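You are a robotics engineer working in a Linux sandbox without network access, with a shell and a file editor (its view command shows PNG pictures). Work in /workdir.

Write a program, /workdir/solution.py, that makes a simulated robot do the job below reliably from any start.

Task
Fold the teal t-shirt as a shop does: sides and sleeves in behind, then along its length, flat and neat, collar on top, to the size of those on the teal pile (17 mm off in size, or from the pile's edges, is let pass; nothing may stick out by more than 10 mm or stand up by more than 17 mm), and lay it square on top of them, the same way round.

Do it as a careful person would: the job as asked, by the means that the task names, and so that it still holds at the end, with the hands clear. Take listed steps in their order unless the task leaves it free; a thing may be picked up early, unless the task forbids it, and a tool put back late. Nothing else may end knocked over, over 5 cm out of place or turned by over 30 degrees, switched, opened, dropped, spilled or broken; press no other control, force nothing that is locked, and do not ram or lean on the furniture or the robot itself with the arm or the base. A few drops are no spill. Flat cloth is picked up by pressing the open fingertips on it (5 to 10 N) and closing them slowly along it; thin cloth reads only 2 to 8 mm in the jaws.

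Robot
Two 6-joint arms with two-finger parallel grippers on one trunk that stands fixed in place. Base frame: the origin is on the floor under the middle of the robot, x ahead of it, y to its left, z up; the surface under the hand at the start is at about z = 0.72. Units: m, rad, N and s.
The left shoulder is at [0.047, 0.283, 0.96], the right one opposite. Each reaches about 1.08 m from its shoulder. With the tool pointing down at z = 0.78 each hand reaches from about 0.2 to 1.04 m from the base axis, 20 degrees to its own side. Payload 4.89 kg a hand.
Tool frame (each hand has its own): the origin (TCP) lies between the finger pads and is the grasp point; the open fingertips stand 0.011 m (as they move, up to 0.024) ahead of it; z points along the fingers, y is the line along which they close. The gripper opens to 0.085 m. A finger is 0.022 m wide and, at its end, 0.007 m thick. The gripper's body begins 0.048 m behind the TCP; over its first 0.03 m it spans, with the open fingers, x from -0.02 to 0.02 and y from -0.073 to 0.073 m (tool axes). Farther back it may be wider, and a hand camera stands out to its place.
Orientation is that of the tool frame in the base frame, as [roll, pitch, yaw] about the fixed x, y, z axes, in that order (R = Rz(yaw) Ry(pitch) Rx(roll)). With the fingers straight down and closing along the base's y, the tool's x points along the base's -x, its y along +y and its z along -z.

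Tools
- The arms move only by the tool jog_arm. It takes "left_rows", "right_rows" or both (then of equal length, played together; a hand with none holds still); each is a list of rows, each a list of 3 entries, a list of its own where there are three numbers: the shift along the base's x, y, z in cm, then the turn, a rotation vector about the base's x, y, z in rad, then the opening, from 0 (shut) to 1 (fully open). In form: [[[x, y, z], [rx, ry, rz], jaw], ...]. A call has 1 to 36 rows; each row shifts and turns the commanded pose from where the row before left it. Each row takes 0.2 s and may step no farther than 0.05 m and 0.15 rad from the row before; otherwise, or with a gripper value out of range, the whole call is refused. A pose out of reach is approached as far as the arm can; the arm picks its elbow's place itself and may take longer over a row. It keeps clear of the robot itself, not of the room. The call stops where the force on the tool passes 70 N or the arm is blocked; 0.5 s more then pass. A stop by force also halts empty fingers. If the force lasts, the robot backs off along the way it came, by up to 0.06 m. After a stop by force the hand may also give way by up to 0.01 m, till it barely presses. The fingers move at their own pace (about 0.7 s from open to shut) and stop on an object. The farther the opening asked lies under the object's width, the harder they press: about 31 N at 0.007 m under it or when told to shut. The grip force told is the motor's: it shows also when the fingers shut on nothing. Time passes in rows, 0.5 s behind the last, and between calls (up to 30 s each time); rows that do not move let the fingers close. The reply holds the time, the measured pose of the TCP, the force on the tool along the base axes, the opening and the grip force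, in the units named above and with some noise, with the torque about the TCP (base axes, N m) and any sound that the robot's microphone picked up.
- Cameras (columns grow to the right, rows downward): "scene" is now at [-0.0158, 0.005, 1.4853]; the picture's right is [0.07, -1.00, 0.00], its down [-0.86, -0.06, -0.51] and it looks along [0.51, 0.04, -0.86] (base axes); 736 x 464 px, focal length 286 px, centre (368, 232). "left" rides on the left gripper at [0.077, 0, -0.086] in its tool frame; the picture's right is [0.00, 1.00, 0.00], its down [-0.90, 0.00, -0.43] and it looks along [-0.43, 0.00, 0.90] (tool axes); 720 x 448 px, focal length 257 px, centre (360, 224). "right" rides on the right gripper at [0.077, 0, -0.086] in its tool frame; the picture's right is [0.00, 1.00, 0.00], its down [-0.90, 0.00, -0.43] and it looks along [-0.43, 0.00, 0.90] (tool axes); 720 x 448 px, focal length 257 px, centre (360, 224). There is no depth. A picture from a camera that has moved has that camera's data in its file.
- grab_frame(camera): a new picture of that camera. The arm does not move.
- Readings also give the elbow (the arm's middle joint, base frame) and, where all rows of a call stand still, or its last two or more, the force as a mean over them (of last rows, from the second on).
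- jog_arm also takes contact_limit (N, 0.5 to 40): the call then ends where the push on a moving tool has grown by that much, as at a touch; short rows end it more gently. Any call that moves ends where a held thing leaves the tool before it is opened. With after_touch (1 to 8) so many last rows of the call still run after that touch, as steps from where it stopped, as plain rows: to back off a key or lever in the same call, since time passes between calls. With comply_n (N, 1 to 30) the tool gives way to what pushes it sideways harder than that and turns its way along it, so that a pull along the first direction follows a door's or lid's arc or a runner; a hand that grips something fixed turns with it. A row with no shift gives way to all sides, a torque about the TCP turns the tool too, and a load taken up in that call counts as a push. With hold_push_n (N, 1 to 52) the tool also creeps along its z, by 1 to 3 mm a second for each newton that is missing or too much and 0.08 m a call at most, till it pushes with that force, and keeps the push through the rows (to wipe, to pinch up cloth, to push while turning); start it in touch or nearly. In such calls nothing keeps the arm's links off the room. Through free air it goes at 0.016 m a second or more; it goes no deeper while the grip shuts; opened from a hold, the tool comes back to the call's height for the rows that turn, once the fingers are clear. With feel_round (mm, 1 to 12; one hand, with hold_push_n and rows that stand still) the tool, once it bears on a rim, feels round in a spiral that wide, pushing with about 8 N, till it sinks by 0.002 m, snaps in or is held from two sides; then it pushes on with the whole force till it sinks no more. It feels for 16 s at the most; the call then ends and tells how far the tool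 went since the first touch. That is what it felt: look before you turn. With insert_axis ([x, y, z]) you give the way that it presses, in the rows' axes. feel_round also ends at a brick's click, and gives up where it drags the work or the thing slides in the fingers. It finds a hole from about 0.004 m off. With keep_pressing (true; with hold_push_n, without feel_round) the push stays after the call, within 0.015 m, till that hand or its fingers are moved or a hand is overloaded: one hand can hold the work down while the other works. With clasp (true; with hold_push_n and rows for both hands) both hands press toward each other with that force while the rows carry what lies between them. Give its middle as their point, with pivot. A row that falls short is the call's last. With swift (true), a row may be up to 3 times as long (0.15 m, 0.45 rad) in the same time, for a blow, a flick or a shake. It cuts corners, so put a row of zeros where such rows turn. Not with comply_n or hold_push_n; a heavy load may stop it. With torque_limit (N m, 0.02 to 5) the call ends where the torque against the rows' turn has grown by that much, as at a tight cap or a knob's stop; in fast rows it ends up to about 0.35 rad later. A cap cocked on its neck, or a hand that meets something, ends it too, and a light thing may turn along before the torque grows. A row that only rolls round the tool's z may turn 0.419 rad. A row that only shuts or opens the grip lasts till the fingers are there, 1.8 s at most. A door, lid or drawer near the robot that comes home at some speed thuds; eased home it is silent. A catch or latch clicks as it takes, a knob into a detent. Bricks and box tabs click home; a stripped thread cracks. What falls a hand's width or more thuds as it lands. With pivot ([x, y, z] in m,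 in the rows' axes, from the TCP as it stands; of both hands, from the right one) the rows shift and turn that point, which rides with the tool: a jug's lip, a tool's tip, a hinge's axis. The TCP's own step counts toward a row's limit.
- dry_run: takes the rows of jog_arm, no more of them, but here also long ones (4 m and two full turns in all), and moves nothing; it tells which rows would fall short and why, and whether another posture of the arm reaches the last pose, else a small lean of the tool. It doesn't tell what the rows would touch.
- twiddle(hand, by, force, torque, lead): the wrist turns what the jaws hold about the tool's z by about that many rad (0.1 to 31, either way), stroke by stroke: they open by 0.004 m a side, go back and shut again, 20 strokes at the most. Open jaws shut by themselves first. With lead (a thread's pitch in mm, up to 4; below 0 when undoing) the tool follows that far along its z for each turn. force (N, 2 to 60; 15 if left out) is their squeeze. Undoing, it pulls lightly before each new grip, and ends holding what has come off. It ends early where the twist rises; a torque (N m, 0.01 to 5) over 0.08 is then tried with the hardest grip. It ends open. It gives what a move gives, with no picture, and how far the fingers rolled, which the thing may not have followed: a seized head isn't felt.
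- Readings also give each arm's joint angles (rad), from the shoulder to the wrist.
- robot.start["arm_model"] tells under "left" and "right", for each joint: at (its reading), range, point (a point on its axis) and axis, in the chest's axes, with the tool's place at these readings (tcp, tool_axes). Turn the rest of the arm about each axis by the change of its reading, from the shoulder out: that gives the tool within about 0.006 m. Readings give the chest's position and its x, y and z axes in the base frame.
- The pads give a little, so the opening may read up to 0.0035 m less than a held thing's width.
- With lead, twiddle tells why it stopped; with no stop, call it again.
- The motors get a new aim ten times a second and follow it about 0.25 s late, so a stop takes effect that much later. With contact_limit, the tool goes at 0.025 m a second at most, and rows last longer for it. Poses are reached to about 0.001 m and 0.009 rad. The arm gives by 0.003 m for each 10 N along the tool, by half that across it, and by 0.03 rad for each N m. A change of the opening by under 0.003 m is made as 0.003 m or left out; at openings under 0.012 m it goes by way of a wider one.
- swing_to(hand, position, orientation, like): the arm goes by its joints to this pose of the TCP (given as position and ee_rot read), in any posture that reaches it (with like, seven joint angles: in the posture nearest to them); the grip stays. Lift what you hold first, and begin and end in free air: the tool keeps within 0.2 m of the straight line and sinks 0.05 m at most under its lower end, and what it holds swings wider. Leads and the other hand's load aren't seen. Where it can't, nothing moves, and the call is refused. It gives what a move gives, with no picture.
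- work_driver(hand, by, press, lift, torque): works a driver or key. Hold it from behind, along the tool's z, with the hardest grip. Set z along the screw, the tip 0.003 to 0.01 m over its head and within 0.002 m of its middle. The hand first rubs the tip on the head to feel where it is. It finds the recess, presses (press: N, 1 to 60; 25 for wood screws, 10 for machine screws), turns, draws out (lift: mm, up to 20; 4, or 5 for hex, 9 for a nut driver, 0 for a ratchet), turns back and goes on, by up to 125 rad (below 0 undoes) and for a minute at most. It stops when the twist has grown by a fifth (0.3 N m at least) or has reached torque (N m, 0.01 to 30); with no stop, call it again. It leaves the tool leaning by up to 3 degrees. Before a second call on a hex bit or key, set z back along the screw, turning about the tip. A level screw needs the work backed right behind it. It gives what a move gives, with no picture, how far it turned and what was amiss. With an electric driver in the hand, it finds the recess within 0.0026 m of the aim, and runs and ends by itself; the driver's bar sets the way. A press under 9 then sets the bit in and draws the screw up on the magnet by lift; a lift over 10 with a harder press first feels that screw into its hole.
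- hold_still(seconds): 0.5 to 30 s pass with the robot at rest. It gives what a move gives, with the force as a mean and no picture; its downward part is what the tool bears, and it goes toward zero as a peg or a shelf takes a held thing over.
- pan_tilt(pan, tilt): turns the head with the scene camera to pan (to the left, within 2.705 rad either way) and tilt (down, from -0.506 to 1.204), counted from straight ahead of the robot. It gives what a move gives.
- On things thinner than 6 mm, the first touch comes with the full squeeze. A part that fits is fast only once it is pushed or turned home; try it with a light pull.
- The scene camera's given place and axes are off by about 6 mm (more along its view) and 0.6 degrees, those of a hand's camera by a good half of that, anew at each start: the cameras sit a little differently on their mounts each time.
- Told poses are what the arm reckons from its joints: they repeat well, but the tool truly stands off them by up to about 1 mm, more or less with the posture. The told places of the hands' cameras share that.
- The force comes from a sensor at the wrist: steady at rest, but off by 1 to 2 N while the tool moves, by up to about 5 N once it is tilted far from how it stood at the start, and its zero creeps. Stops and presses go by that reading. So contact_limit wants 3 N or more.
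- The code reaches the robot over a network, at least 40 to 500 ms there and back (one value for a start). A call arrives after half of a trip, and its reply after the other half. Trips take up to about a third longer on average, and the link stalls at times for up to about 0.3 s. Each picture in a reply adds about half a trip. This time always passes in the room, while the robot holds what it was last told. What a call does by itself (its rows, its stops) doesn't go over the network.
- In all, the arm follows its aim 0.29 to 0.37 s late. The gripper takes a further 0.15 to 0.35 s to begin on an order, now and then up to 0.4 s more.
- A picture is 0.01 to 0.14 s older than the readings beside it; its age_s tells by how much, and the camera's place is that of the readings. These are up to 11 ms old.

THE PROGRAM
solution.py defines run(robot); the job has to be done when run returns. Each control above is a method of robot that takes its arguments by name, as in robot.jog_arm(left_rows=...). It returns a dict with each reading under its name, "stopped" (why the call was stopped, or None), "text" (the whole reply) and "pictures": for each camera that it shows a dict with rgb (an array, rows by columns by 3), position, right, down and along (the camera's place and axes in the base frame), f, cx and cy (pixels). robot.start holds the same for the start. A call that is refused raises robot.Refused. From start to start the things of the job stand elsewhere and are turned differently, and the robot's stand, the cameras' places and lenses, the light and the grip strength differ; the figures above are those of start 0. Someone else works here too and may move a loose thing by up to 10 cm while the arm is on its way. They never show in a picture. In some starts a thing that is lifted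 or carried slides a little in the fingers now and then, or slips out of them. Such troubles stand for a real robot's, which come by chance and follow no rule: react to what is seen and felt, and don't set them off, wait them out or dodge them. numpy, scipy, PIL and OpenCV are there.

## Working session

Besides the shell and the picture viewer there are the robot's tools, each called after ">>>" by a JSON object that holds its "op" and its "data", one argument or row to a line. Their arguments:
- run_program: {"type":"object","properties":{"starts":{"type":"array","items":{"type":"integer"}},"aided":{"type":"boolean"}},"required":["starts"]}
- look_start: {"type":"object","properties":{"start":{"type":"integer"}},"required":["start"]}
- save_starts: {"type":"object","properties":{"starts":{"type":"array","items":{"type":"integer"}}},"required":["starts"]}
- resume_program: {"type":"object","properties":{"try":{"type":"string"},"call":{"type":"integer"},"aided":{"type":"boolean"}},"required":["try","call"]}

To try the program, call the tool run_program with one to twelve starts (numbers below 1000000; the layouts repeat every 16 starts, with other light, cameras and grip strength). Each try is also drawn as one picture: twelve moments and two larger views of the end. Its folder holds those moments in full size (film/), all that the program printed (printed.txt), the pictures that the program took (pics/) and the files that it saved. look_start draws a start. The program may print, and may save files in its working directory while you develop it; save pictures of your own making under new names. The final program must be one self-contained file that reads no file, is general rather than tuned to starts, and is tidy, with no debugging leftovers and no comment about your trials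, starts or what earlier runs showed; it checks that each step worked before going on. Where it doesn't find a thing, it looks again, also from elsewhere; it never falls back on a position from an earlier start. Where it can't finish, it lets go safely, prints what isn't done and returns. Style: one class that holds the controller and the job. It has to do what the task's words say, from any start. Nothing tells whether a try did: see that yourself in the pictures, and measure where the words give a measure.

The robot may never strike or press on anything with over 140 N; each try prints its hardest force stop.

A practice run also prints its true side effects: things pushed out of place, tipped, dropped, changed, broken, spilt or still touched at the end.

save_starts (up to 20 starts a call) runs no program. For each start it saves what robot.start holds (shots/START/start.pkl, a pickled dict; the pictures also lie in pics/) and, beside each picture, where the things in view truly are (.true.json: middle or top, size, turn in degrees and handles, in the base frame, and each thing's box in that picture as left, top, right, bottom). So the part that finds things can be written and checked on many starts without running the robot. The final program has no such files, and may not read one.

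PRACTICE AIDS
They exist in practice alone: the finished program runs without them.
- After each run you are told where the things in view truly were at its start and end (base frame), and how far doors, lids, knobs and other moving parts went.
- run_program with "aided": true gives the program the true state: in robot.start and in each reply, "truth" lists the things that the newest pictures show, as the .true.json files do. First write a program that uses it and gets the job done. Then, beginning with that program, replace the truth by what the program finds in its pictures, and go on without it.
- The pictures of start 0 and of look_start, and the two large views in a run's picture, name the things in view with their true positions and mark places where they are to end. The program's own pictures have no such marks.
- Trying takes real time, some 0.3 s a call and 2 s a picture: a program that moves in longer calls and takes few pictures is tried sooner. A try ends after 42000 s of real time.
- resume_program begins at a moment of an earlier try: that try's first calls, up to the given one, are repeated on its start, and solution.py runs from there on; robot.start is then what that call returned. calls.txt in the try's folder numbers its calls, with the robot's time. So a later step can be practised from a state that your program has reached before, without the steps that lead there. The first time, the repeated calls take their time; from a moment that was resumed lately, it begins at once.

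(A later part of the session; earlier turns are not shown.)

View /workdir/pics/all0.png

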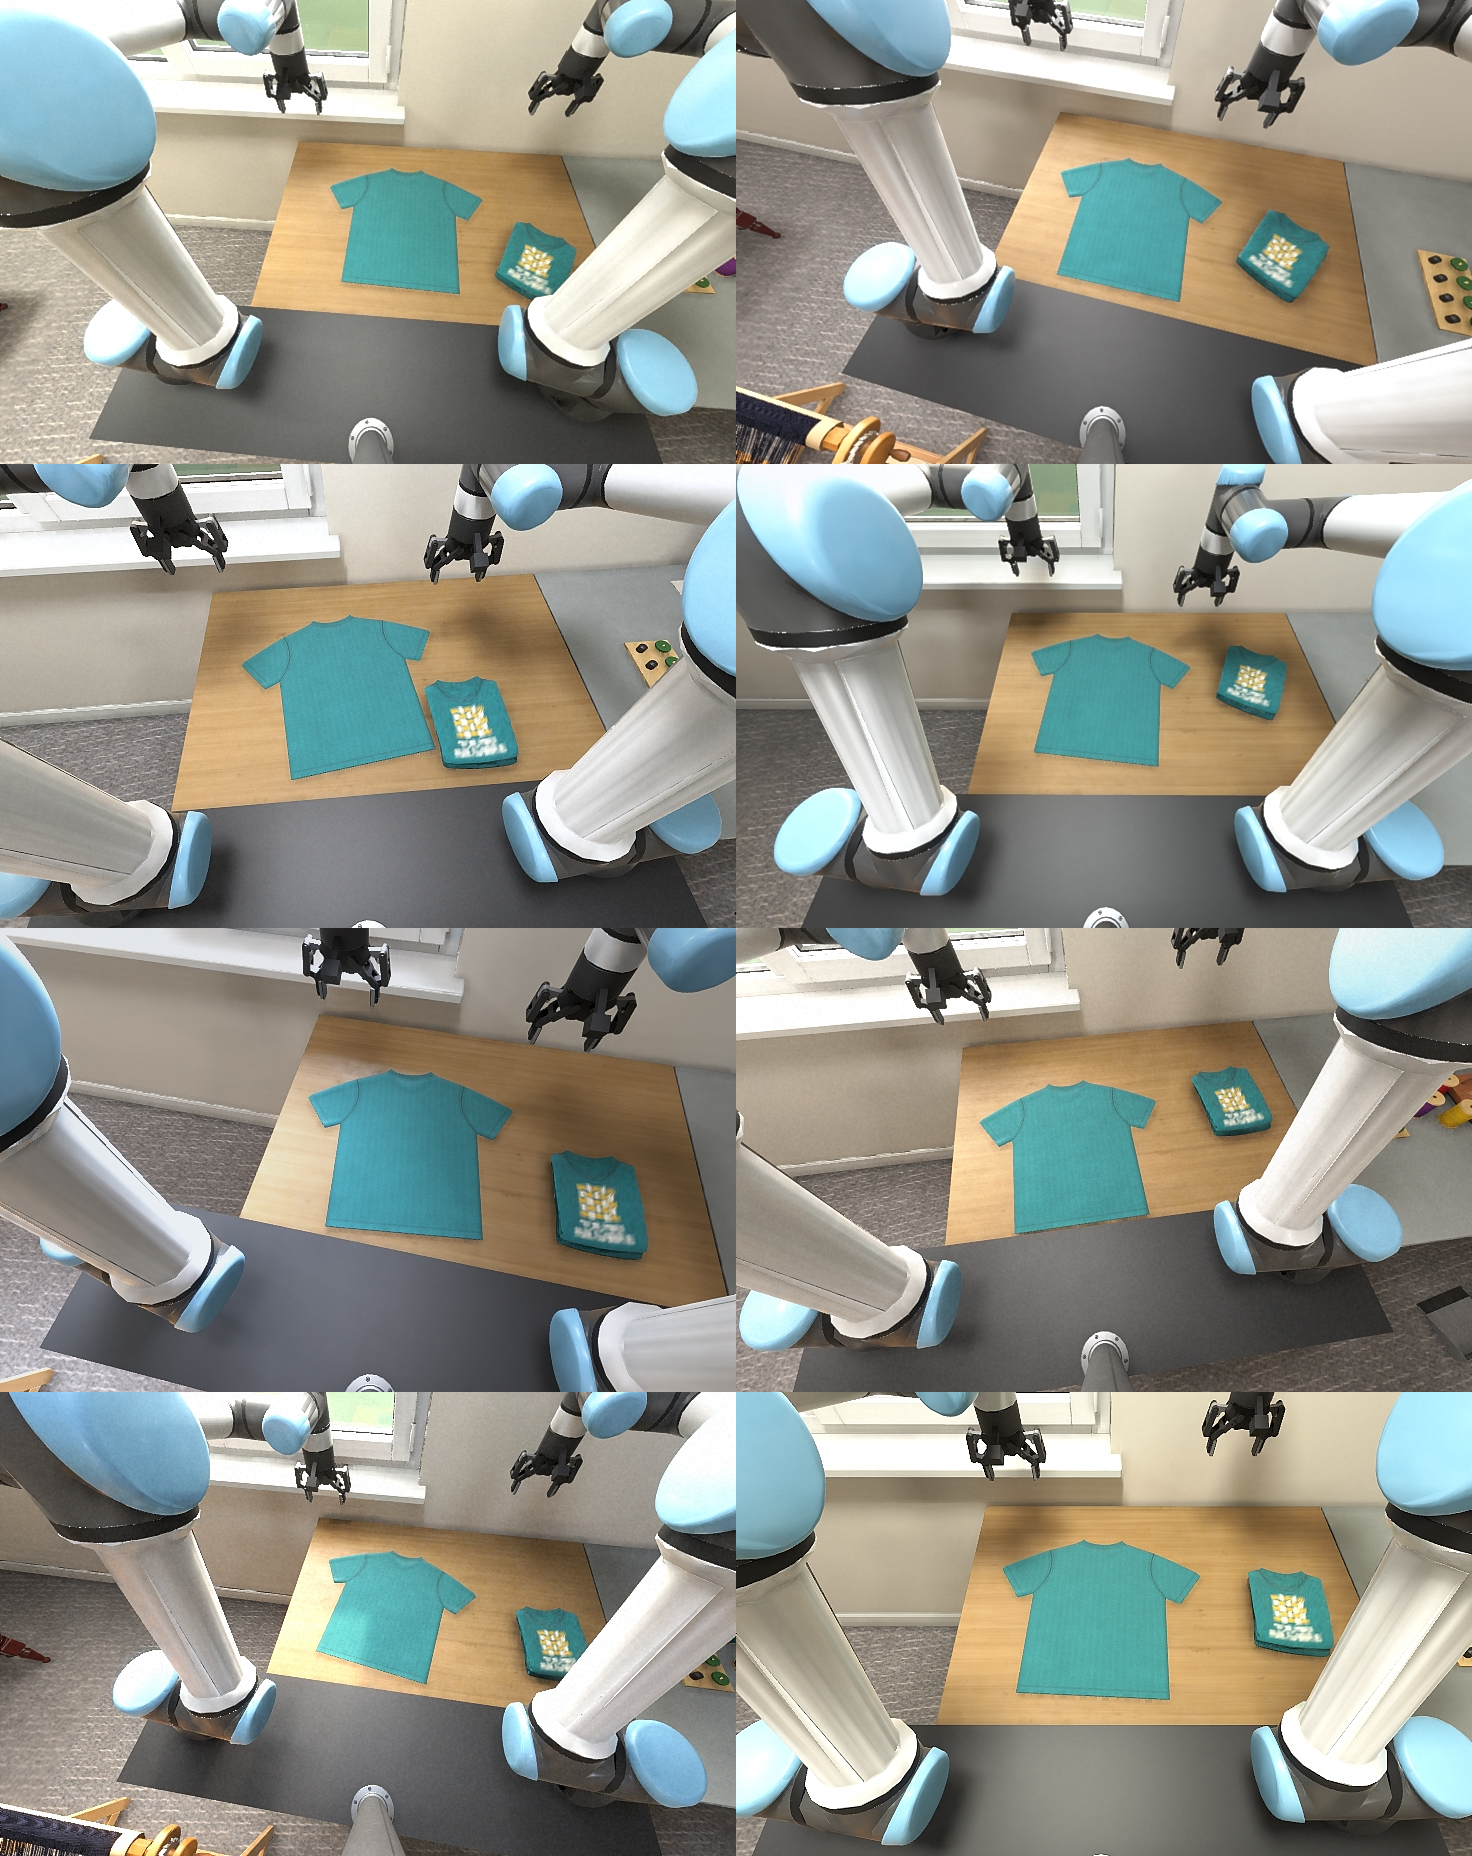

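View /workdir/pics/all1.png

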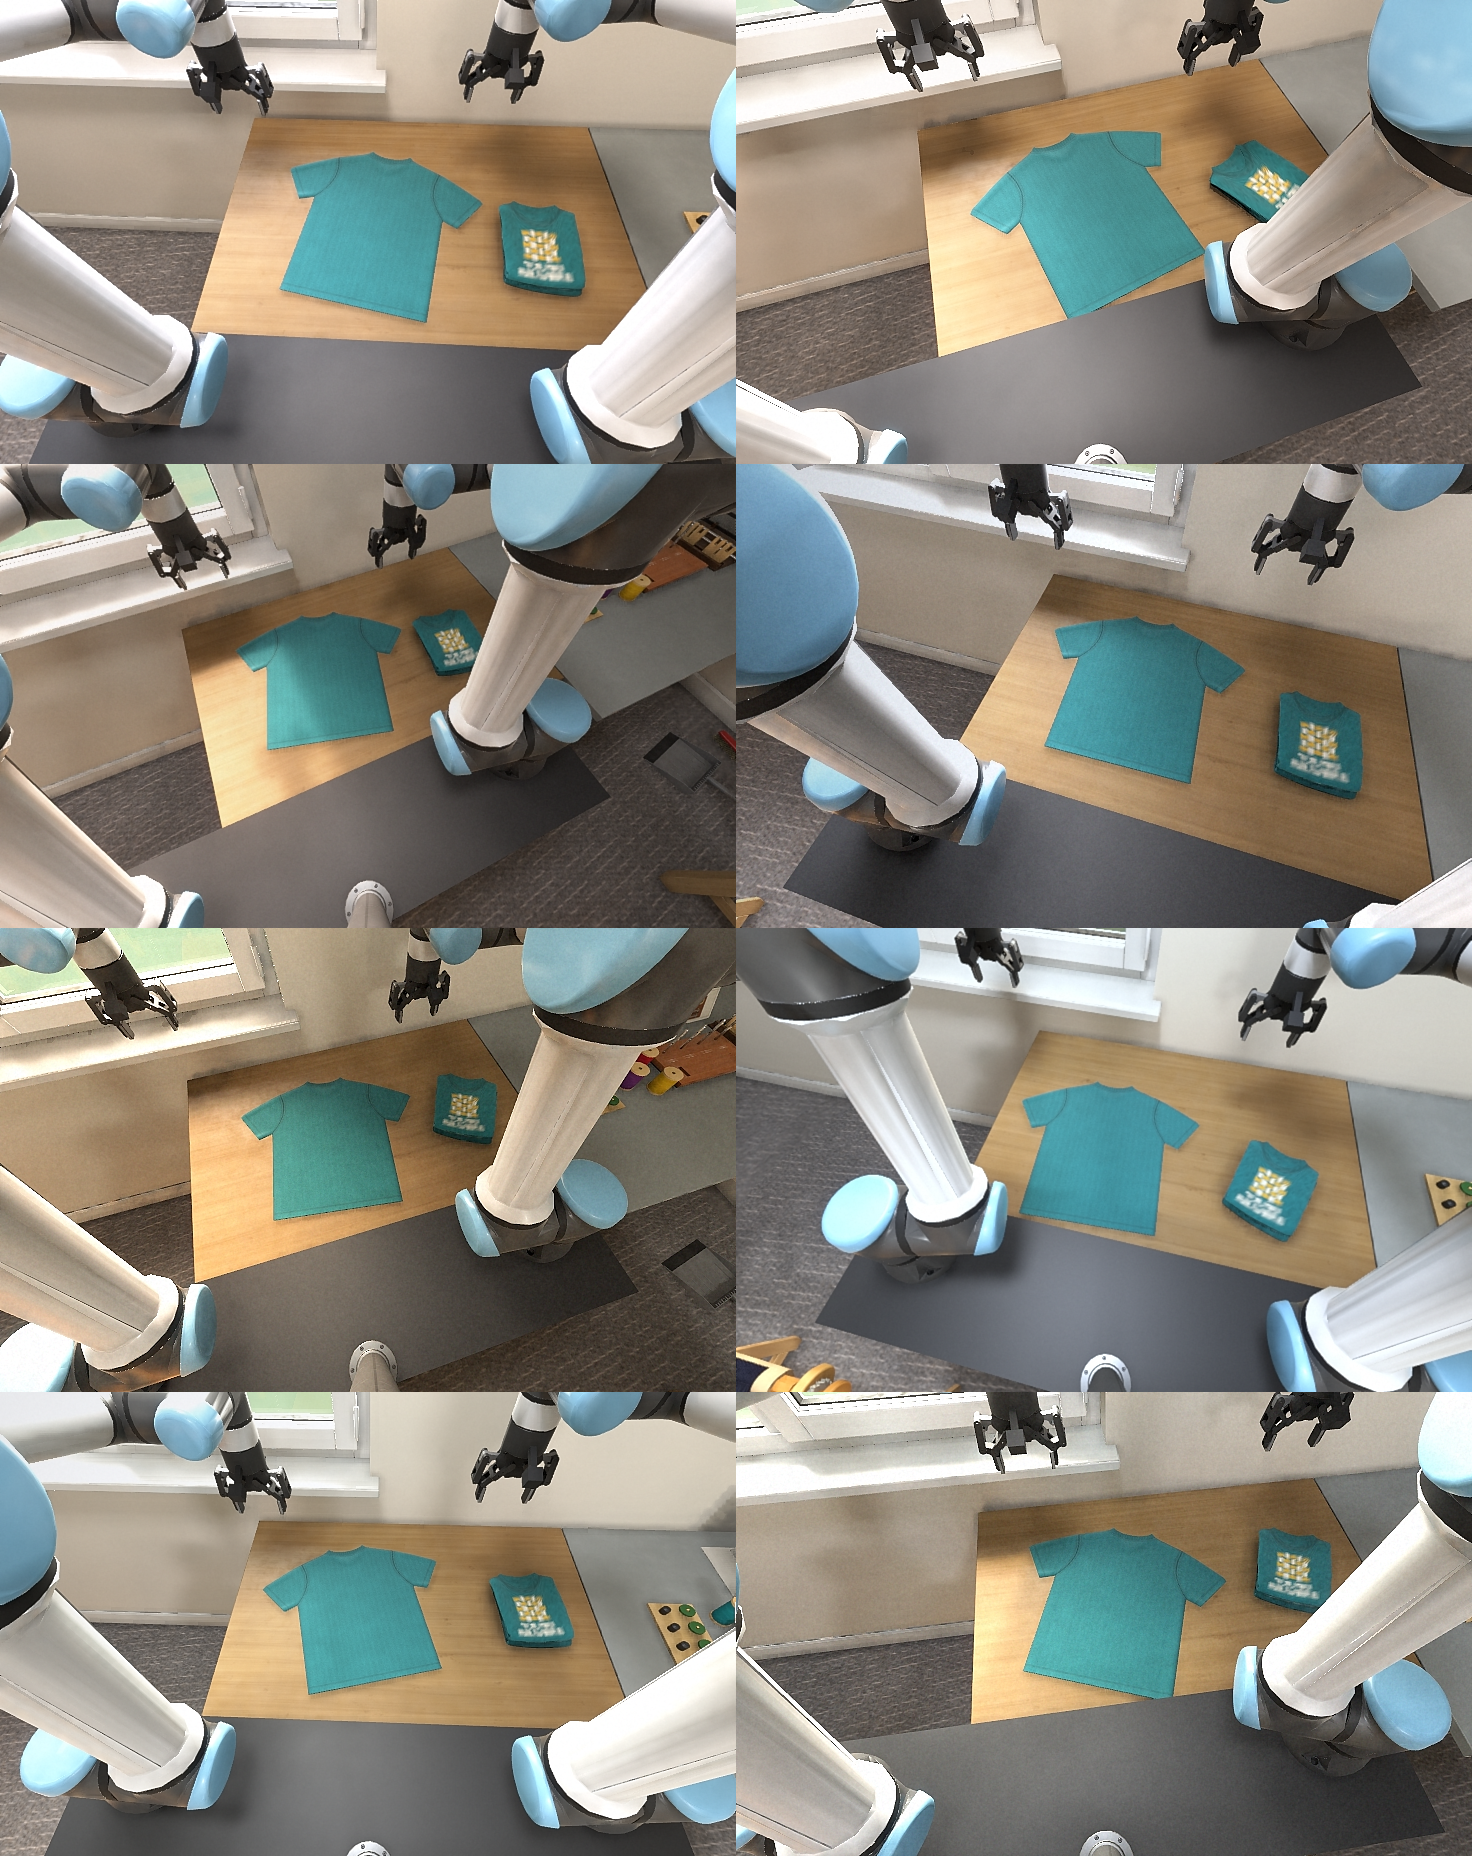

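```bash
mkdir -p /workdir/dev && cd /workdir && cat > dev/util.py <<'EOF'
import numpy as np, cv2, pickle, json
def load(s): return pickle.load(open(f'/workdir/shots/{s}/start.pkl','rb'))
def truth(s): return json.load(open(f'/workdir/shots/{s}/pics/000_scene.true.json'))['things']
def loadpic(path):
    p=json.load(open(path[:-4]+'.json'))
    for k in ('position','right','down','along'): p[k]=np.array(p[k])
    p['rgb']=cv2.imread(path)[:,:,::-1].copy(); return p
def proj(p,P):
    d=np.asarray(P)-p['position']; z=d@p['along']
    return np.stack([p['cx']+p['f']*(d@p['right'])/z,p['cy']+p['f']*(d@p['down'])/z],-1)
def top(p,z=0.72,x=(0.1,0.85),y=(-0.75,0.5),res=0.001):
    X,Y=np.meshgrid(np.arange(x[1],x[0],-res),np.arange(y[1],y[0],-res),indexing='ij')
    uv=proj(p,np.stack([X,Y,np.full_like(X,z)],-1)).astype(np.float32)-0.5
    return cv2.remap(p['rgb'],uv[...,0],uv[...,1],cv2.INTER_CUBIC)
def save(n,im): cv2.imwrite(f'/workdir/pics/{n}.png',im[:,:,::-1] if im.ndim==3 else im)
EOF
cd dev; python3 -c "
from util import *
save('t',np.vstack([top(load(s)['pictures']['scene']) for s in (7,15)]))
"
```

```text
(no output)
```

View /workdir/pics/t.png

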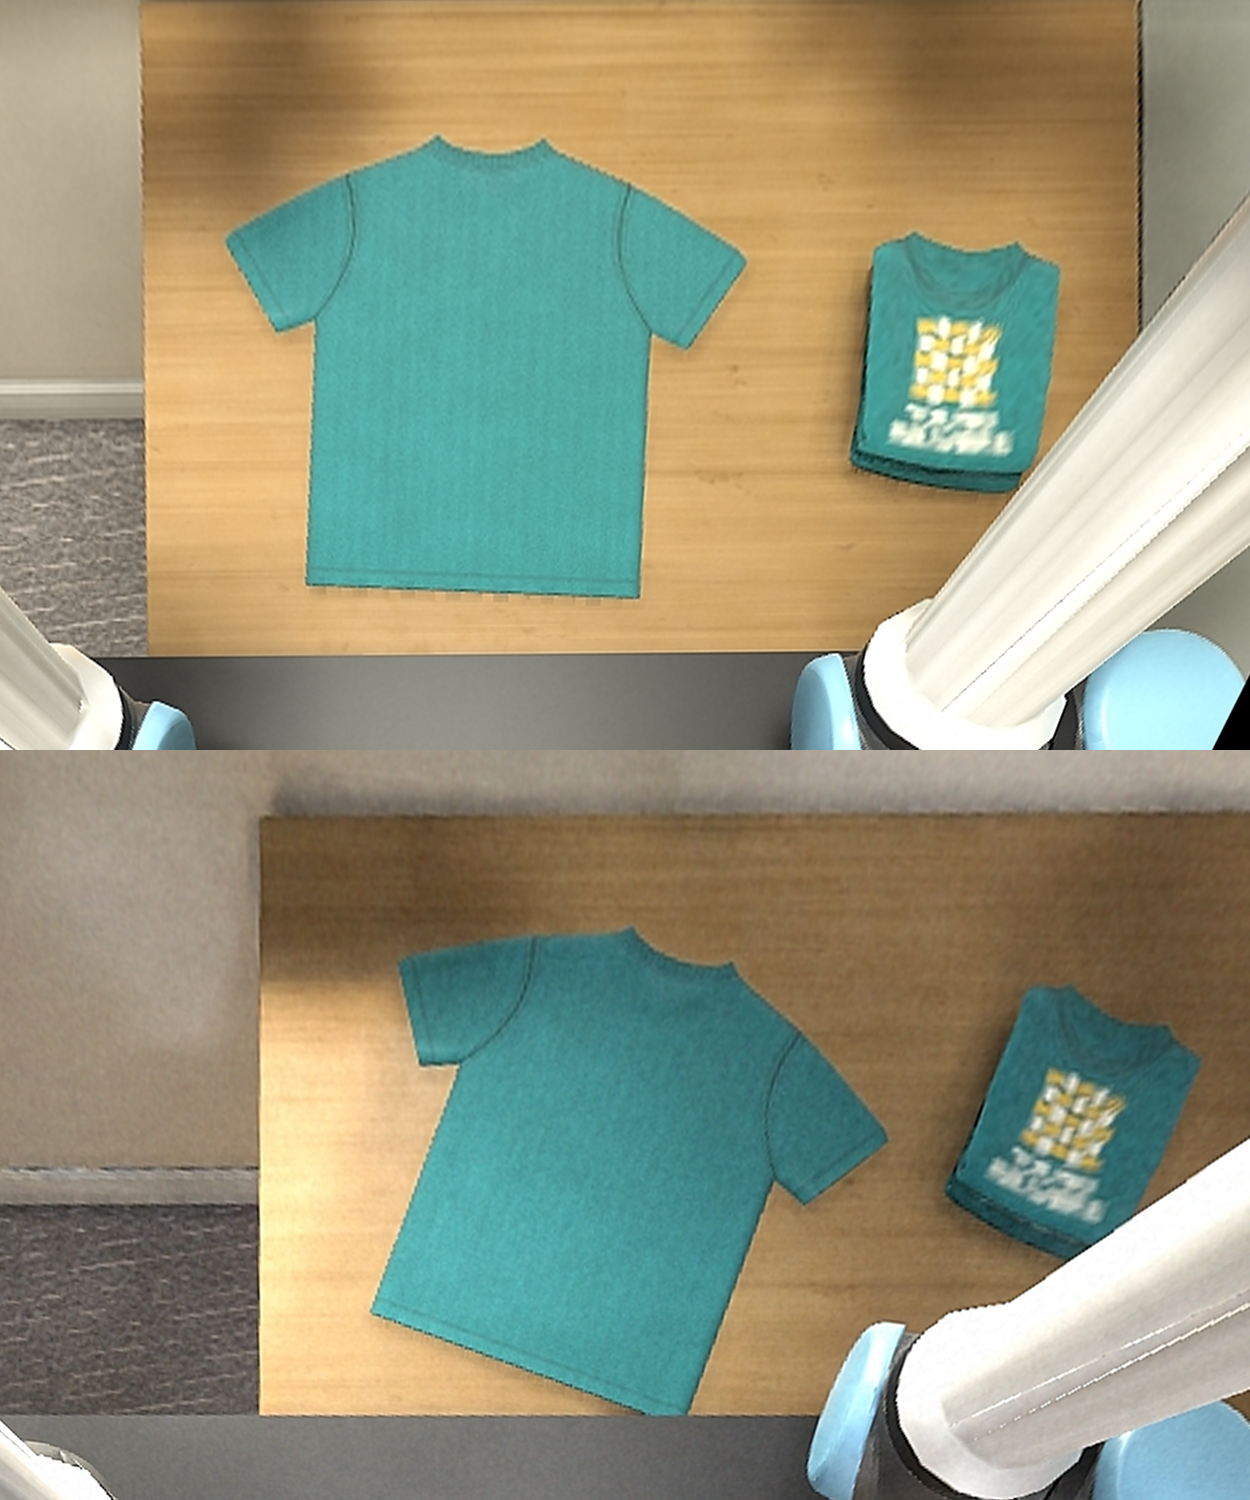

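>>> {"op": "look_start", "data": {
  "start": 15
}}

```text
t: 0.0
left_position: [0.5577, 0.0552, 1.0376]
left_ee_rot: [3.142, 0.0, -3.141]
left_contact_force: [0.0, 0.0, 0.0]
left_moment: [0.0, 0.0, 0.0]
left_finger_gap: 0.0853
left_grip_force: 0.0
left_joint angles: [0.414, 0.286, 0.0, 1.51, 1.798, 1.571, 0.414]
left_elbow: [0.167, 0.3652, 1.3679]
right_position: [0.57, -0.4539, 1.0206]
right_ee_rot: [-3.14, 0.002, 3.14]
right_contact_force: [0.0, 0.0, 0.0]
right_moment: [0.0, 0.0, 0.0]
right_finger_gap: 0.0853
right_grip_force: 0.1
right_joint angles: [-0.332, 0.049, 0.0, 1.84, 1.888, 1.571, -0.33]
right_elbow: [0.082, -0.42, 1.3851]
chest position: [0.0, 0.0001, 0.96]
chest axes: [[1.0, -0.0002, 0.0], [0.0002, 1.0, 0.0], [0.0, 0.0, 1.0]]
head pan, tilt: [-0.136, 1.084]
pictures: runs/002_start15/pics/000_scene.png, runs/002_start15/pics/000_right.png, runs/002_start15/pics/000_left.png
```

```bash
cd /workdir && cat > dev/base.py <<'EOF'
import time
import numpy as np, cv2
from scipy.spatial.transform import Rotation as Rot, Slerp
DOWN = np.diag([-1.0, 1.0, -1.0])
UP = np.array([0, 0, 1.0])
HANDS = ('left', 'right')
np.set_printoptions(precision=4, suppress=True, linewidth=200)
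def rz(a): return Rot.from_rotvec([0, 0, a]).as_matrix()
def rv(v): return Rot.from_rotvec(v).as_matrix()
def tool(yaw, lean=(0, 0, 0)):
    """lean: horizontal vector toward which the wrist leans, length = angle"""
    return rv(np.cross(UP, lean)) @ rz(yaw) @ DOWN
class B:
    def __init__(s, robot, jaws=None):
        s.r = robot; s.n = 0; s.t0 = time.time()
        s.p = {}; s.R = {}; s.j = {}
        s.take(robot.start, True)
        for h in HANDS:
            g = robot.start[h + '_finger_gap']
            s.j[h] = 0.0 if robot.start[h + '_grip_force'] > 5 else min(0.085, g)
    def take(s, o, sync=True, tag=''):
        s.o = o
        if 'truth' in o and o['truth']: s.truth = o['truth']
        for h in HANDS:
            if sync:
                s.p[h] = np.array(o[h + '_position']); s.R[h] = Rot.from_euler('xyz', o[h + '_ee_rot']).as_matrix()
        print(f"#{s.n} {tag} t={o['t']:.1f} real={time.time()-s.t0:.0f} stop={o['stopped']} pics={list(o.get('pictures') or [])}")
        for h in HANDS:
            print('     ', h, o[h + '_position'], 'F', o[h + '_contact_force'], 'gap', o[h + '_finger_gap'], o[h + '_grip_force'])
        s.n += 1
        return o
    def play(s, paths, tag='', **kw):
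        n = max(len(v) for v in paths.values())
        for a in range(0, n, 36):
            args = {}
            for h, path in paths.items():
                path = list(path) + [path[-1]] * (n - len(path))
                p, R = (s.p[h], s.R[h]) if a == 0 else path[a - 1][:2]
                rows = []
                for q, Q, j in path[a:a + 36]:
                    rows.append([((q - p) * 100).tolist(), Rot.from_matrix(Q @ R.T).as_rotvec().tolist(), float(np.clip(j / 0.085, 0, 1))])
                    p, R = q, Q; s.j[h] = j
                args[h + '_rows'] = rows
            o = s.take(s.r.jog_arm(**args, **kw), tag=tag)
            if o['stopped']: break
        return o
    def line(s, starts, goals, step=0.045, turn=0.14, n=1):
        for h, (q, Q, j) in goals.items():
            p, R, _ = starts[h]
            n = max(n, int(np.ceil(np.linalg.norm(q - p) / step)), int(np.ceil(Rot.from_matrix(Q @ R.T).magnitude() / turn)))
        out = {}
        for h, (q, Q, j) in goals.items():
            p, R, j0 = starts[h]; w = Rot.from_matrix(Q @ R.T).as_rotvec()
            out[h] = [(p + (q - p) * k / n, rv(w * k / n) @ R, j0 + (j - j0) * k / n) for k in range(1, n + 1)]
        return out
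    def go(s, *legs, step=0.045, n=1, tag='', **kw):
        hs = [h for h in HANDS if any(h in l for l in legs)]
        cur = {h: (s.p[h], s.R[h], s.j[h]) for h in hs}; paths = {h: [] for h in hs}
        for leg in legs:
            g = {}
            for h in hs:
                v = list(leg.get(h, ())) + [None] * 3
                g[h] = tuple(cur[h][i] if v[i] is None else (np.array(v[i], float) if i < 2 else v[i]) for i in range(3))
            l = s.line(cur, g, leg.get('step', step), n=leg.get('n', n))
            for h in hs: paths[h] += l[h]
            cur = g
        return s.play(paths, tag=tag, **kw)
    def pic(s, cam):
        o = s.r.grab_frame(camera=cam); print(f'#{s.n} pic {cam} real={time.time()-s.t0:.0f}'); s.n += 1
        if o.get('truth'):
            s.truth = o['truth']; print('   ', s.thing('teal t-shirt'))
        return o['pictures'][cam]
    def thing(s, name):
        t = s.truth
        if isinstance(t, dict): t = t.get('things', t)
        for x in t:
            if x['name'] == name: return x
    def frame(s):
        t = s.thing('teal t-shirt'); c = np.array(t['own_corners']); o = (c[0] + c[1]) / 2
        u = np.array(t['neck']) - o; u[2] = 0; u /= np.linalg.norm(u); o[2] = 0.72
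        s.O, s.U, s.V, s.yaw = o, u, np.cross(UP, u), np.arctan2(u[1], u[0])
    def setframe(s, x, y, yaw):
        s.O = np.array([x, y, 0.72]); s.yaw = yaw; s.U = np.array([np.cos(yaw), np.sin(yaw), 0]); s.V = np.cross(UP, s.U)
    def at(s, u, v, z=0): return s.O + u * s.U + v * s.V + z * UP
EOF
cat > dev/e1.py <<'EOF'
def run(robot):
    print(robot.start['truth'])
    s = B(robot); s.frame(); print(s.O, s.yaw)
    R = tool(s.yaw)
    o = s.go({'left': (s.at(0.33, 0.215, 0.12), R, 0.04), 'right': (s.at(0.04, 0.14, 0.12), R, 0.04)})
    print(o['text']); print(o.keys())
    s.go({'left': (s.at(0.33, 0.215, 0.04),), 'right': (s.at(0.04, 0.14, 0.04),)})
    for h in HANDS:
        o = s.go({h: (s.p[h] - 0.03 * UP,)}, step=0.003, contact_limit=4, tag='touch')
        print(o['text'])
    s.pic('right')
    o = s.go({'left': (), 'right': (), 'n': 4}, {'left': (None, None, 0), 'right': (None, None, 0), 'n': 10}, {'n': 3}, hold_push_n=7, tag='pinch')
    print(o['text'])
    s.pic('right'); s.pic('left')
    s.go({h: (s.p[h] + 0.04 * UP - 0.01 * s.V,) for h in HANDS}, step=0.01)
    s.pic('right'); s.pic('left'); s.pic('scene')
EOF
cat dev/base.py dev/e1.py > solution.py
```

```text
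(no output)
```

>>> {"op": "run_program", "data": {
  "starts": [7],
  "aided": true
}}

```text
start 7: the program ran to its end; ended at 23 s after 12 calls; force stops 0; side effects: class tee is still touched; picture: runs/003_start7/film.png
truly, at the start (base frame, m): teal t-shirt middle [0.477, 0.01, 0.722], its own corners (two of the hem, then the upper outer ends) [[0.238, -0.146, 0.722], [0.254, 0.187, 0.722], [0.604, 0.256, 0.723], [0.58, -0.248, 0.723]], the middle of its top edge [0.68, 0.0, 0.722], 100% lying open; folded teal t-shirt middle [0.462, -0.446, 0.751], turned -97.0 degrees; folded teal t-shirt middle [0.46, -0.46, 0.73], turned -99.0 degrees
truly, at the end (base frame, m): teal t-shirt middle [0.476, 0.024, 0.728], its own corners (two of the hem, then the upper outer ends) [[0.237, -0.128, 0.722], [0.26, 0.156, 0.749], [0.606, 0.218, 0.747], [0.58, -0.23, 0.722]], the middle of its top edge [0.678, 0.019, 0.722], 99% lying open

right_mean force: [-1.34, -0.64, 7.03]
right_moment: [0.06, -0.09, 0.01]
right_finger_gap: 0.0036
right_grip_force: 23.9
right_joint angles: [0.972, 0.668, 0.0, 1.796, 2.468, 1.576, 1.018]
right_elbow: [0.2031, -0.1979, 1.2929]
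left joints allow a turn about the tool's z of: [3.142, -2.967]
right joints allow a turn about the tool's z of: [1.92, -4.014]
chest position: [-0.0004, -0.0, 0.9599]
chest axes: [[1.0, 0.0, 0.0002], [0.0, 1.0, 0.0001], [-0.0002, -0.0001, 1.0]]
head pan, tilt: [0.009, 1.033]
#7 pic right real=258
    {'name': 'teal t-shirt', 'centre': [0.478, 0.026, 0.723], 'corners': [[0.633, 0.215, 0.723], [0.263, 0.179, 0.723], [0.238, -0.127, 0.722], [0.58, -0.231, 0.722]], 'top_z': 0.741, 'own_corners': [[0.238, -0.127, 0.722], [0.263, 0.179, 0.723], [0.604, 0.234, 0.721], [0.58, -0.231, 0.722]], 'lies_open': 1.0, 'neck': [0.679, 0.017, 0.722]}
#8 pic left real=266
    {'name': 'teal t-shirt', 'centre': [0.478, 0.026, 0.723], 'corners': [[0.633, 0.215, 0.723], [0.263, 0.179, 0.723], [0.238, -0.127, 0.722], [0.58, -0.231, 0.722]], 'top_z': 0.741, 'own_corners': [[0.238, -0.127, 0.722], [0.263, 0.179, 0.723], [0.604, 0.234, 0.721], [0.58, -0.231, 0.722]], 'lies_open': 1.0, 'neck': [0.679, 0.017, 0.722]}
#9  t=22.3 real=301 stop=None pics=[]
      left [0.5852, 0.2086, 0.7833] F [-0.6, 0.1, -0.4] gap 0.0036 7.4
      right [0.2928, 0.1479, 0.7826] F [0.1, 0.1, 0.7] gap 0.0036 23.9
#10 pic right real=305
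    {'name': 'teal t-shirt', 'centre': [0.476, 0.024, 0.728], 'corners': [[0.629, 0.21, 0.748], [0.259, 0.16, 0.761], [0.237, -0.128, 0.722], [0.58, -0.23, 0.722]], 'top_z': 0.776, 'own_corners': [[0.237, -0.128, 0.722], [0.26, 0.156, 0.749], [0.606, 0.218, 0.747], [0.58, -0.23, 0.722]], 'lies_open': 0.99, 'neck': [0.678, 0.019, 0.722]}
#11 pic left real=311
    {'name': 'teal t-shirt', 'centre': [0.476, 0.024, 0.728], 'corners': [[0.629, 0.21, 0.748], [0.259, 0.16, 0.761], [0.237, -0.128, 0.722], [0.58, -0.23, 0.722]], 'top_z': 0.776, 'own_corners': [[0.237, -0.128, 0.722], [0.26, 0.156, 0.749], [0.606, 0.218, 0.747], [0.58, -0.23, 0.722]], 'lies_open': 0.99, 'neck': [0.678, 0.019, 0.722]}
#12 pic scene real=315
    {'name': 'teal t-shirt', 'centre': [0.476, 0.024, 0.728], 'corners': [[0.629, 0.21, 0.748], [0.259, 0.16, 0.761], [0.237, -0.128, 0.722], [0.58, -0.23, 0.722]], 'top_z': 0.776, 'own_corners': [[0.237, -0.128, 0.722], [0.26, 0.156, 0.749], [0.606, 0.218, 0.747], [0.58, -0.23, 0.722]], 'lies_open': 0.99, 'neck': [0.678, 0.019, 0.722]}
```

```bash
cd /workdir; ls -R runs | tail -50
```

```text
runs/002_start15/pics:
000_left.json
000_left.png
000_right.json
000_right.png
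000_scene.json
000_scene.png

runs/003_start7:
calls.txt
film
film.png
pics
printed.txt
solution.py

runs/003_start7/film:
00_0s.png
01_0s.png
02_5s.png
03_5s.png
04_5s.png
05_20s.png
06_20s.png
07_23s.png
08_23s.png
09_23s.png
10_23s.png
11_23s.png

runs/003_start7/pics:
000_left.json
000_left.png
000_right.json
000_right.png
000_scene.json
000_scene.png
006_right.json
006_right.png
009_right.json
009_right.png
010_left.json
010_left.png
012_right.json
012_right.png
013_left.json
013_left.png
014_scene.json
014_scene.png
```

```bash
cd /workdir/runs/003_start7; cut -c1-260 printed.txt | grep -v -E "chest|head pan|elbow|moment|'name'" | head -120; cut -c1-150 calls.txt; cd /workdir; cat > dev/mont.py <<'EOF'
import sys,cv2,numpy as np,glob
# mont.py cols scale files...
cols=int(sys.argv[1]); sc=float(sys.argv[2]); fs=sys.argv[3:]
ims=[]
for f in fs:
    im=cv2.imread(f); im=cv2.resize(im,(int(720*sc),int(448*sc)),interpolation=cv2.INTER_AREA)
    cv2.putText(im,f.split('/')[-1],(4,14),0,0.45,(0,0,255),1); ims.append(im)
while len(ims)%cols: ims.append(ims[0]*0)
cv2.imwrite('/workdir/pics/m.png',np.vstack([np.hstack(ims[i:i+cols]) for i in range(0,len(ims),cols)]))
EOF
python3 dev/mont.py 2 1 runs/003_start7/pics/0{06,09,10,12,13,14}*.png
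```

```text
#0  t=0.0 real=0 stop=None pics=['scene', 'right', 'left']
      left [0.6349, 0.185, 0.9837] F [0.0, 0.0, 0.0] gap 0.0852 0.0
      right [0.6816, -0.2744, 1.0083] F [0.0, 0.0, 0.0] gap 0.0852 0.0
[0.246  0.0205 0.72  ] -0.0471999405610474
#1  t=3.7 real=3 stop=None pics=[]
      left [0.5861, 0.2209, 0.8401] F [-0.6, 0.2, 0.7] gap 0.0396 0.1
      right [0.2921, 0.1584, 0.8409] F [-1.1, -0.4, 1.1] gap 0.0396 0.0
t: 3.7
left_position: [0.5861, 0.2209, 0.8401]
left_ee_rot: [3.141, 0.005, 3.095]
left_contact_force: [-0.6, 0.2, 0.7]
left_finger_gap: 0.0396
left_grip_force: 0.1
left_joint angles: [0.122, 0.393, 0.0, 1.943, 2.339, 1.571, 0.075]
right_position: [0.2921, 0.1584, 0.8409]
right_ee_rot: [-3.136, 0.003, 3.096]
right_contact_force: [-1.1, -0.4, 1.1]
right_finger_gap: 0.0396
right_grip_force: 0.0
right_joint angles: [0.974, 0.508, 0.0, 1.749, 2.253, 1.576, 1.021]
left joints allow a turn about the tool's z of: [3.142, -2.967]
right joints allow a turn about the tool's z of: [1.92, -4.014]
#2  t=5.0 real=3 stop=None pics=[]
      left [0.5859, 0.2186, 0.76] F [-0.8, 0.1, 0.4] gap 0.0396 0.1
      right [0.2932, 0.1586, 0.7604] F [-0.5, 0.9, 0.6] gap 0.0396 0.1
#3 touch t=7.3 real=14 stop=stopped in row 8 (left hand): the force on the tool changed by as much as was asked; the commanded pose now lies on the row's line, as far along as the tool got pics=[]
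      left [0.5859, 0.219, 0.7454] F [-1.3, 0.0, 2.3] gap 0.0396 0.1
      right [0.2929, 0.1582, 0.76] F [-0.6, 0.5, 0.1] gap 0.0396 0.1
t: 7.3
left_position: [0.5859, 0.219, 0.7454]
left_ee_rot: [-3.141, 0.0, 3.095]
left_contact_force: [-1.3, 0.0, 2.3]
left_finger_gap: 0.0396
left_grip_force: 0.1
left_joint angles: [0.126, 0.579, 0.0, 1.984, 2.562, 1.571, 0.079]
right_position: [0.2929, 0.1582, 0.76]
right_ee_rot: [-3.138, 0.002, 3.096]
right_contact_force: [-0.6, 0.5, 0.1]
right_finger_gap: 0.0396
right_grip_force: 0.1
right_joint angles: [0.972, 0.642, 0.0, 1.791, 2.433, 1.573, 1.018]
left joints allow a turn about the tool's z of: [3.142, -2.967]
stopped in row 8 (left hand): the force on the tool changed by as much as was asked; the commanded pose now lies on the row's line, as far along as the tool got
#4 touch t=9.8 real=40 stop=stopped in row 9 (right hand): the force on the tool changed by as much as was asked; the commanded pose now lies on the row's line, as far along as the tool got pics=[]
      left [0.5858, 0.219, 0.7456] F [-1.0, -0.4, 1.6] gap 0.0396 0.0
      right [0.2931, 0.1586, 0.7447] F [-0.7, 0.2, 1.1] gap 0.04 0.8
t: 9.8
left_position: [0.5858, 0.219, 0.7456]
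left_ee_rot: [-3.141, 0.0, 3.095]
left_contact_force: [-1.0, -0.4, 1.6]
left_finger_gap: 0.0396
left_grip_force: 0.0
left_joint angles: [0.126, 0.579, 0.0, 1.984, 2.562, 1.571, 0.079]
right_position: [0.2931, 0.1586, 0.7447]
right_ee_rot: [-3.136, 0.002, 3.096]
right_contact_force: [-0.7, 0.2, 1.1]
right_finger_gap: 0.04
right_grip_force: 0.8
right_joint angles: [0.972, 0.672, 0.0, 1.792, 2.461, 1.574, 1.019]
right joints allow a turn about the tool's z of: [1.92, -4.014]
stopped in row 9 (right hand): the force on the tool changed by as much as was asked; the commanded pose now lies on the row's line, as far along as the tool got
#5 pic right real=45
#6 pinch t=19.7 real=253 stop=None pics=[]
      left [0.5862, 0.2186, 0.7464] F [-1.7, 0.4, 7.6] gap 0.0036 8.1
      right [0.2934, 0.1588, 0.746] F [-1.4, -0.1, 7.0] gap 0.0036 23.9
t: 19.7
left_position: [0.5862, 0.2186, 0.7464]
left_ee_rot: [-3.14, 0.004, 3.095]
left_contact_force: [-1.7, 0.4, 7.6]
left_mean force: [-1.07, 0.1, 6.96]
left_finger_gap: 0.0036
left_grip_force: 8.1
left_joint angles: [0.124, 0.578, 0.0, 1.984, 2.566, 1.569, 0.077]
right_position: [0.2934, 0.1588, 0.746]
right_ee_rot: [3.141, 0.005, 3.096]
right_contact_force: [-1.4, -0.1, 7.0]
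right_mean force: [-1.34, -0.64, 7.03]
right_finger_gap: 0.0036
right_grip_force: 23.9
right_joint angles: [0.972, 0.668, 0.0, 1.796, 2.468, 1.576, 1.018]
left joints allow a turn about the tool's z of: [3.142, -2.967]
right joints allow a turn about the tool's z of: [1.92, -4.014]
#7 pic right real=258
#8 pic left real=266
#9  t=22.3 real=301 stop=None pics=[]
      left [0.5852, 0.2086, 0.7833] F [-0.6, 0.1, -0.4] gap 0.0036 7.4
      right [0.2928, 0.1479, 0.7826] F [0.1, 0.1, 0.7] gap 0.0036 23.9
#10 pic right real=305
#11 pic left real=311
#12 pic scene real=315
1 3.7 s jog_arm
2 5.0 s jog_arm
3 7.3 s jog_arm
4 9.8 s jog_arm
5 10.0 s grab_frame
6 19.7 s jog_arm
7 19.9 s grab_frame
8 20.2 s grab_frame
9 22.3 s jog_arm
10 22.5 s grab_frame
11 22.9 s grab_frame
12 23.2 s grab_frame
```

View /workdir/pics/m.png

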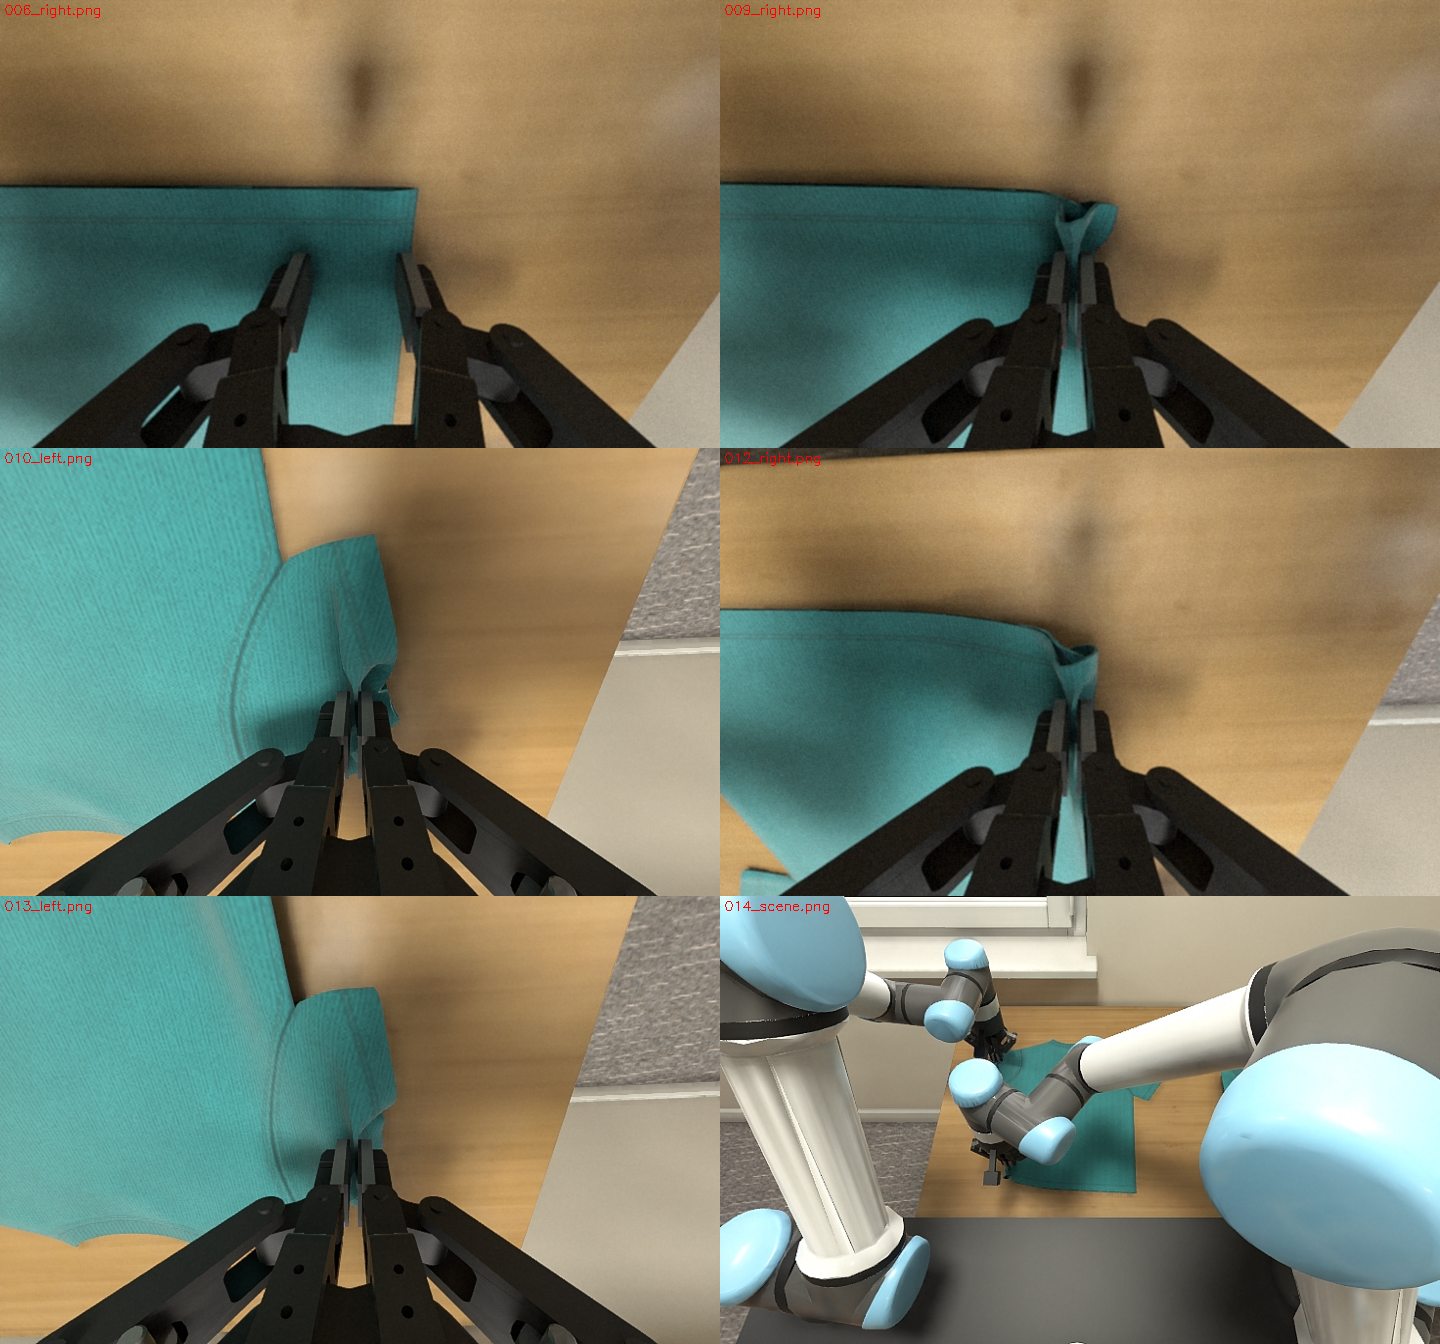

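View /workdir/runs/003_start7/film.png

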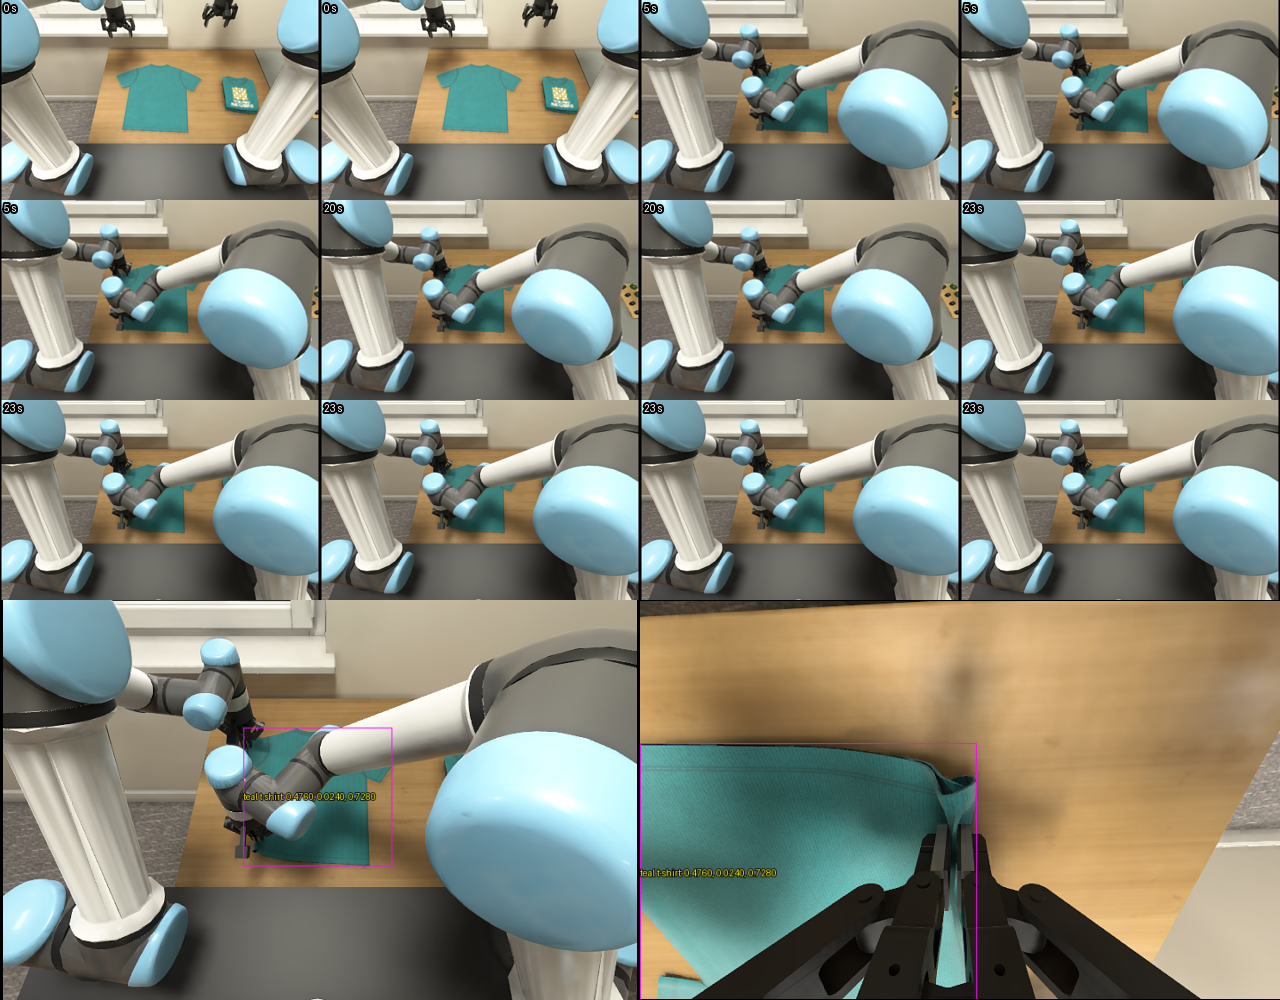

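>>> {"op": "save_starts", "data": {
  "starts": [23,39,55,71,87,103,119,135,151,167,183]
}}

```text
shots/23: start.pkl, pics/000_scene.true.json, pics/000_right.true.json, pics/000_left.true.json
shots/39: start.pkl, pics/000_scene.true.json, pics/000_right.true.json, pics/000_left.true.json
shots/55: start.pkl, pics/000_scene.true.json, pics/000_right.true.json, pics/000_left.true.json
shots/71: start.pkl, pics/000_scene.true.json, pics/000_right.true.json, pics/000_left.true.json
shots/87: start.pkl, pics/000_scene.true.json, pics/000_right.true.json, pics/000_left.true.json
shots/103: start.pkl, pics/000_scene.true.json, pics/000_right.true.json, pics/000_left.true.json
shots/119: start.pkl, pics/000_scene.true.json, pics/000_right.true.json, pics/000_left.true.json
shots/135: start.pkl, pics/000_scene.true.json, pics/000_right.true.json, pics/000_left.true.json
shots/151: start.pkl, pics/000_scene.true.json, pics/000_right.true.json, pics/000_left.true.json
shots/167: start.pkl, pics/000_scene.true.json, pics/000_right.true.json, pics/000_left.true.json
shots/183: start.pkl, pics/000_scene.true.json, pics/000_right.true.json, pics/000_left.true.json
```

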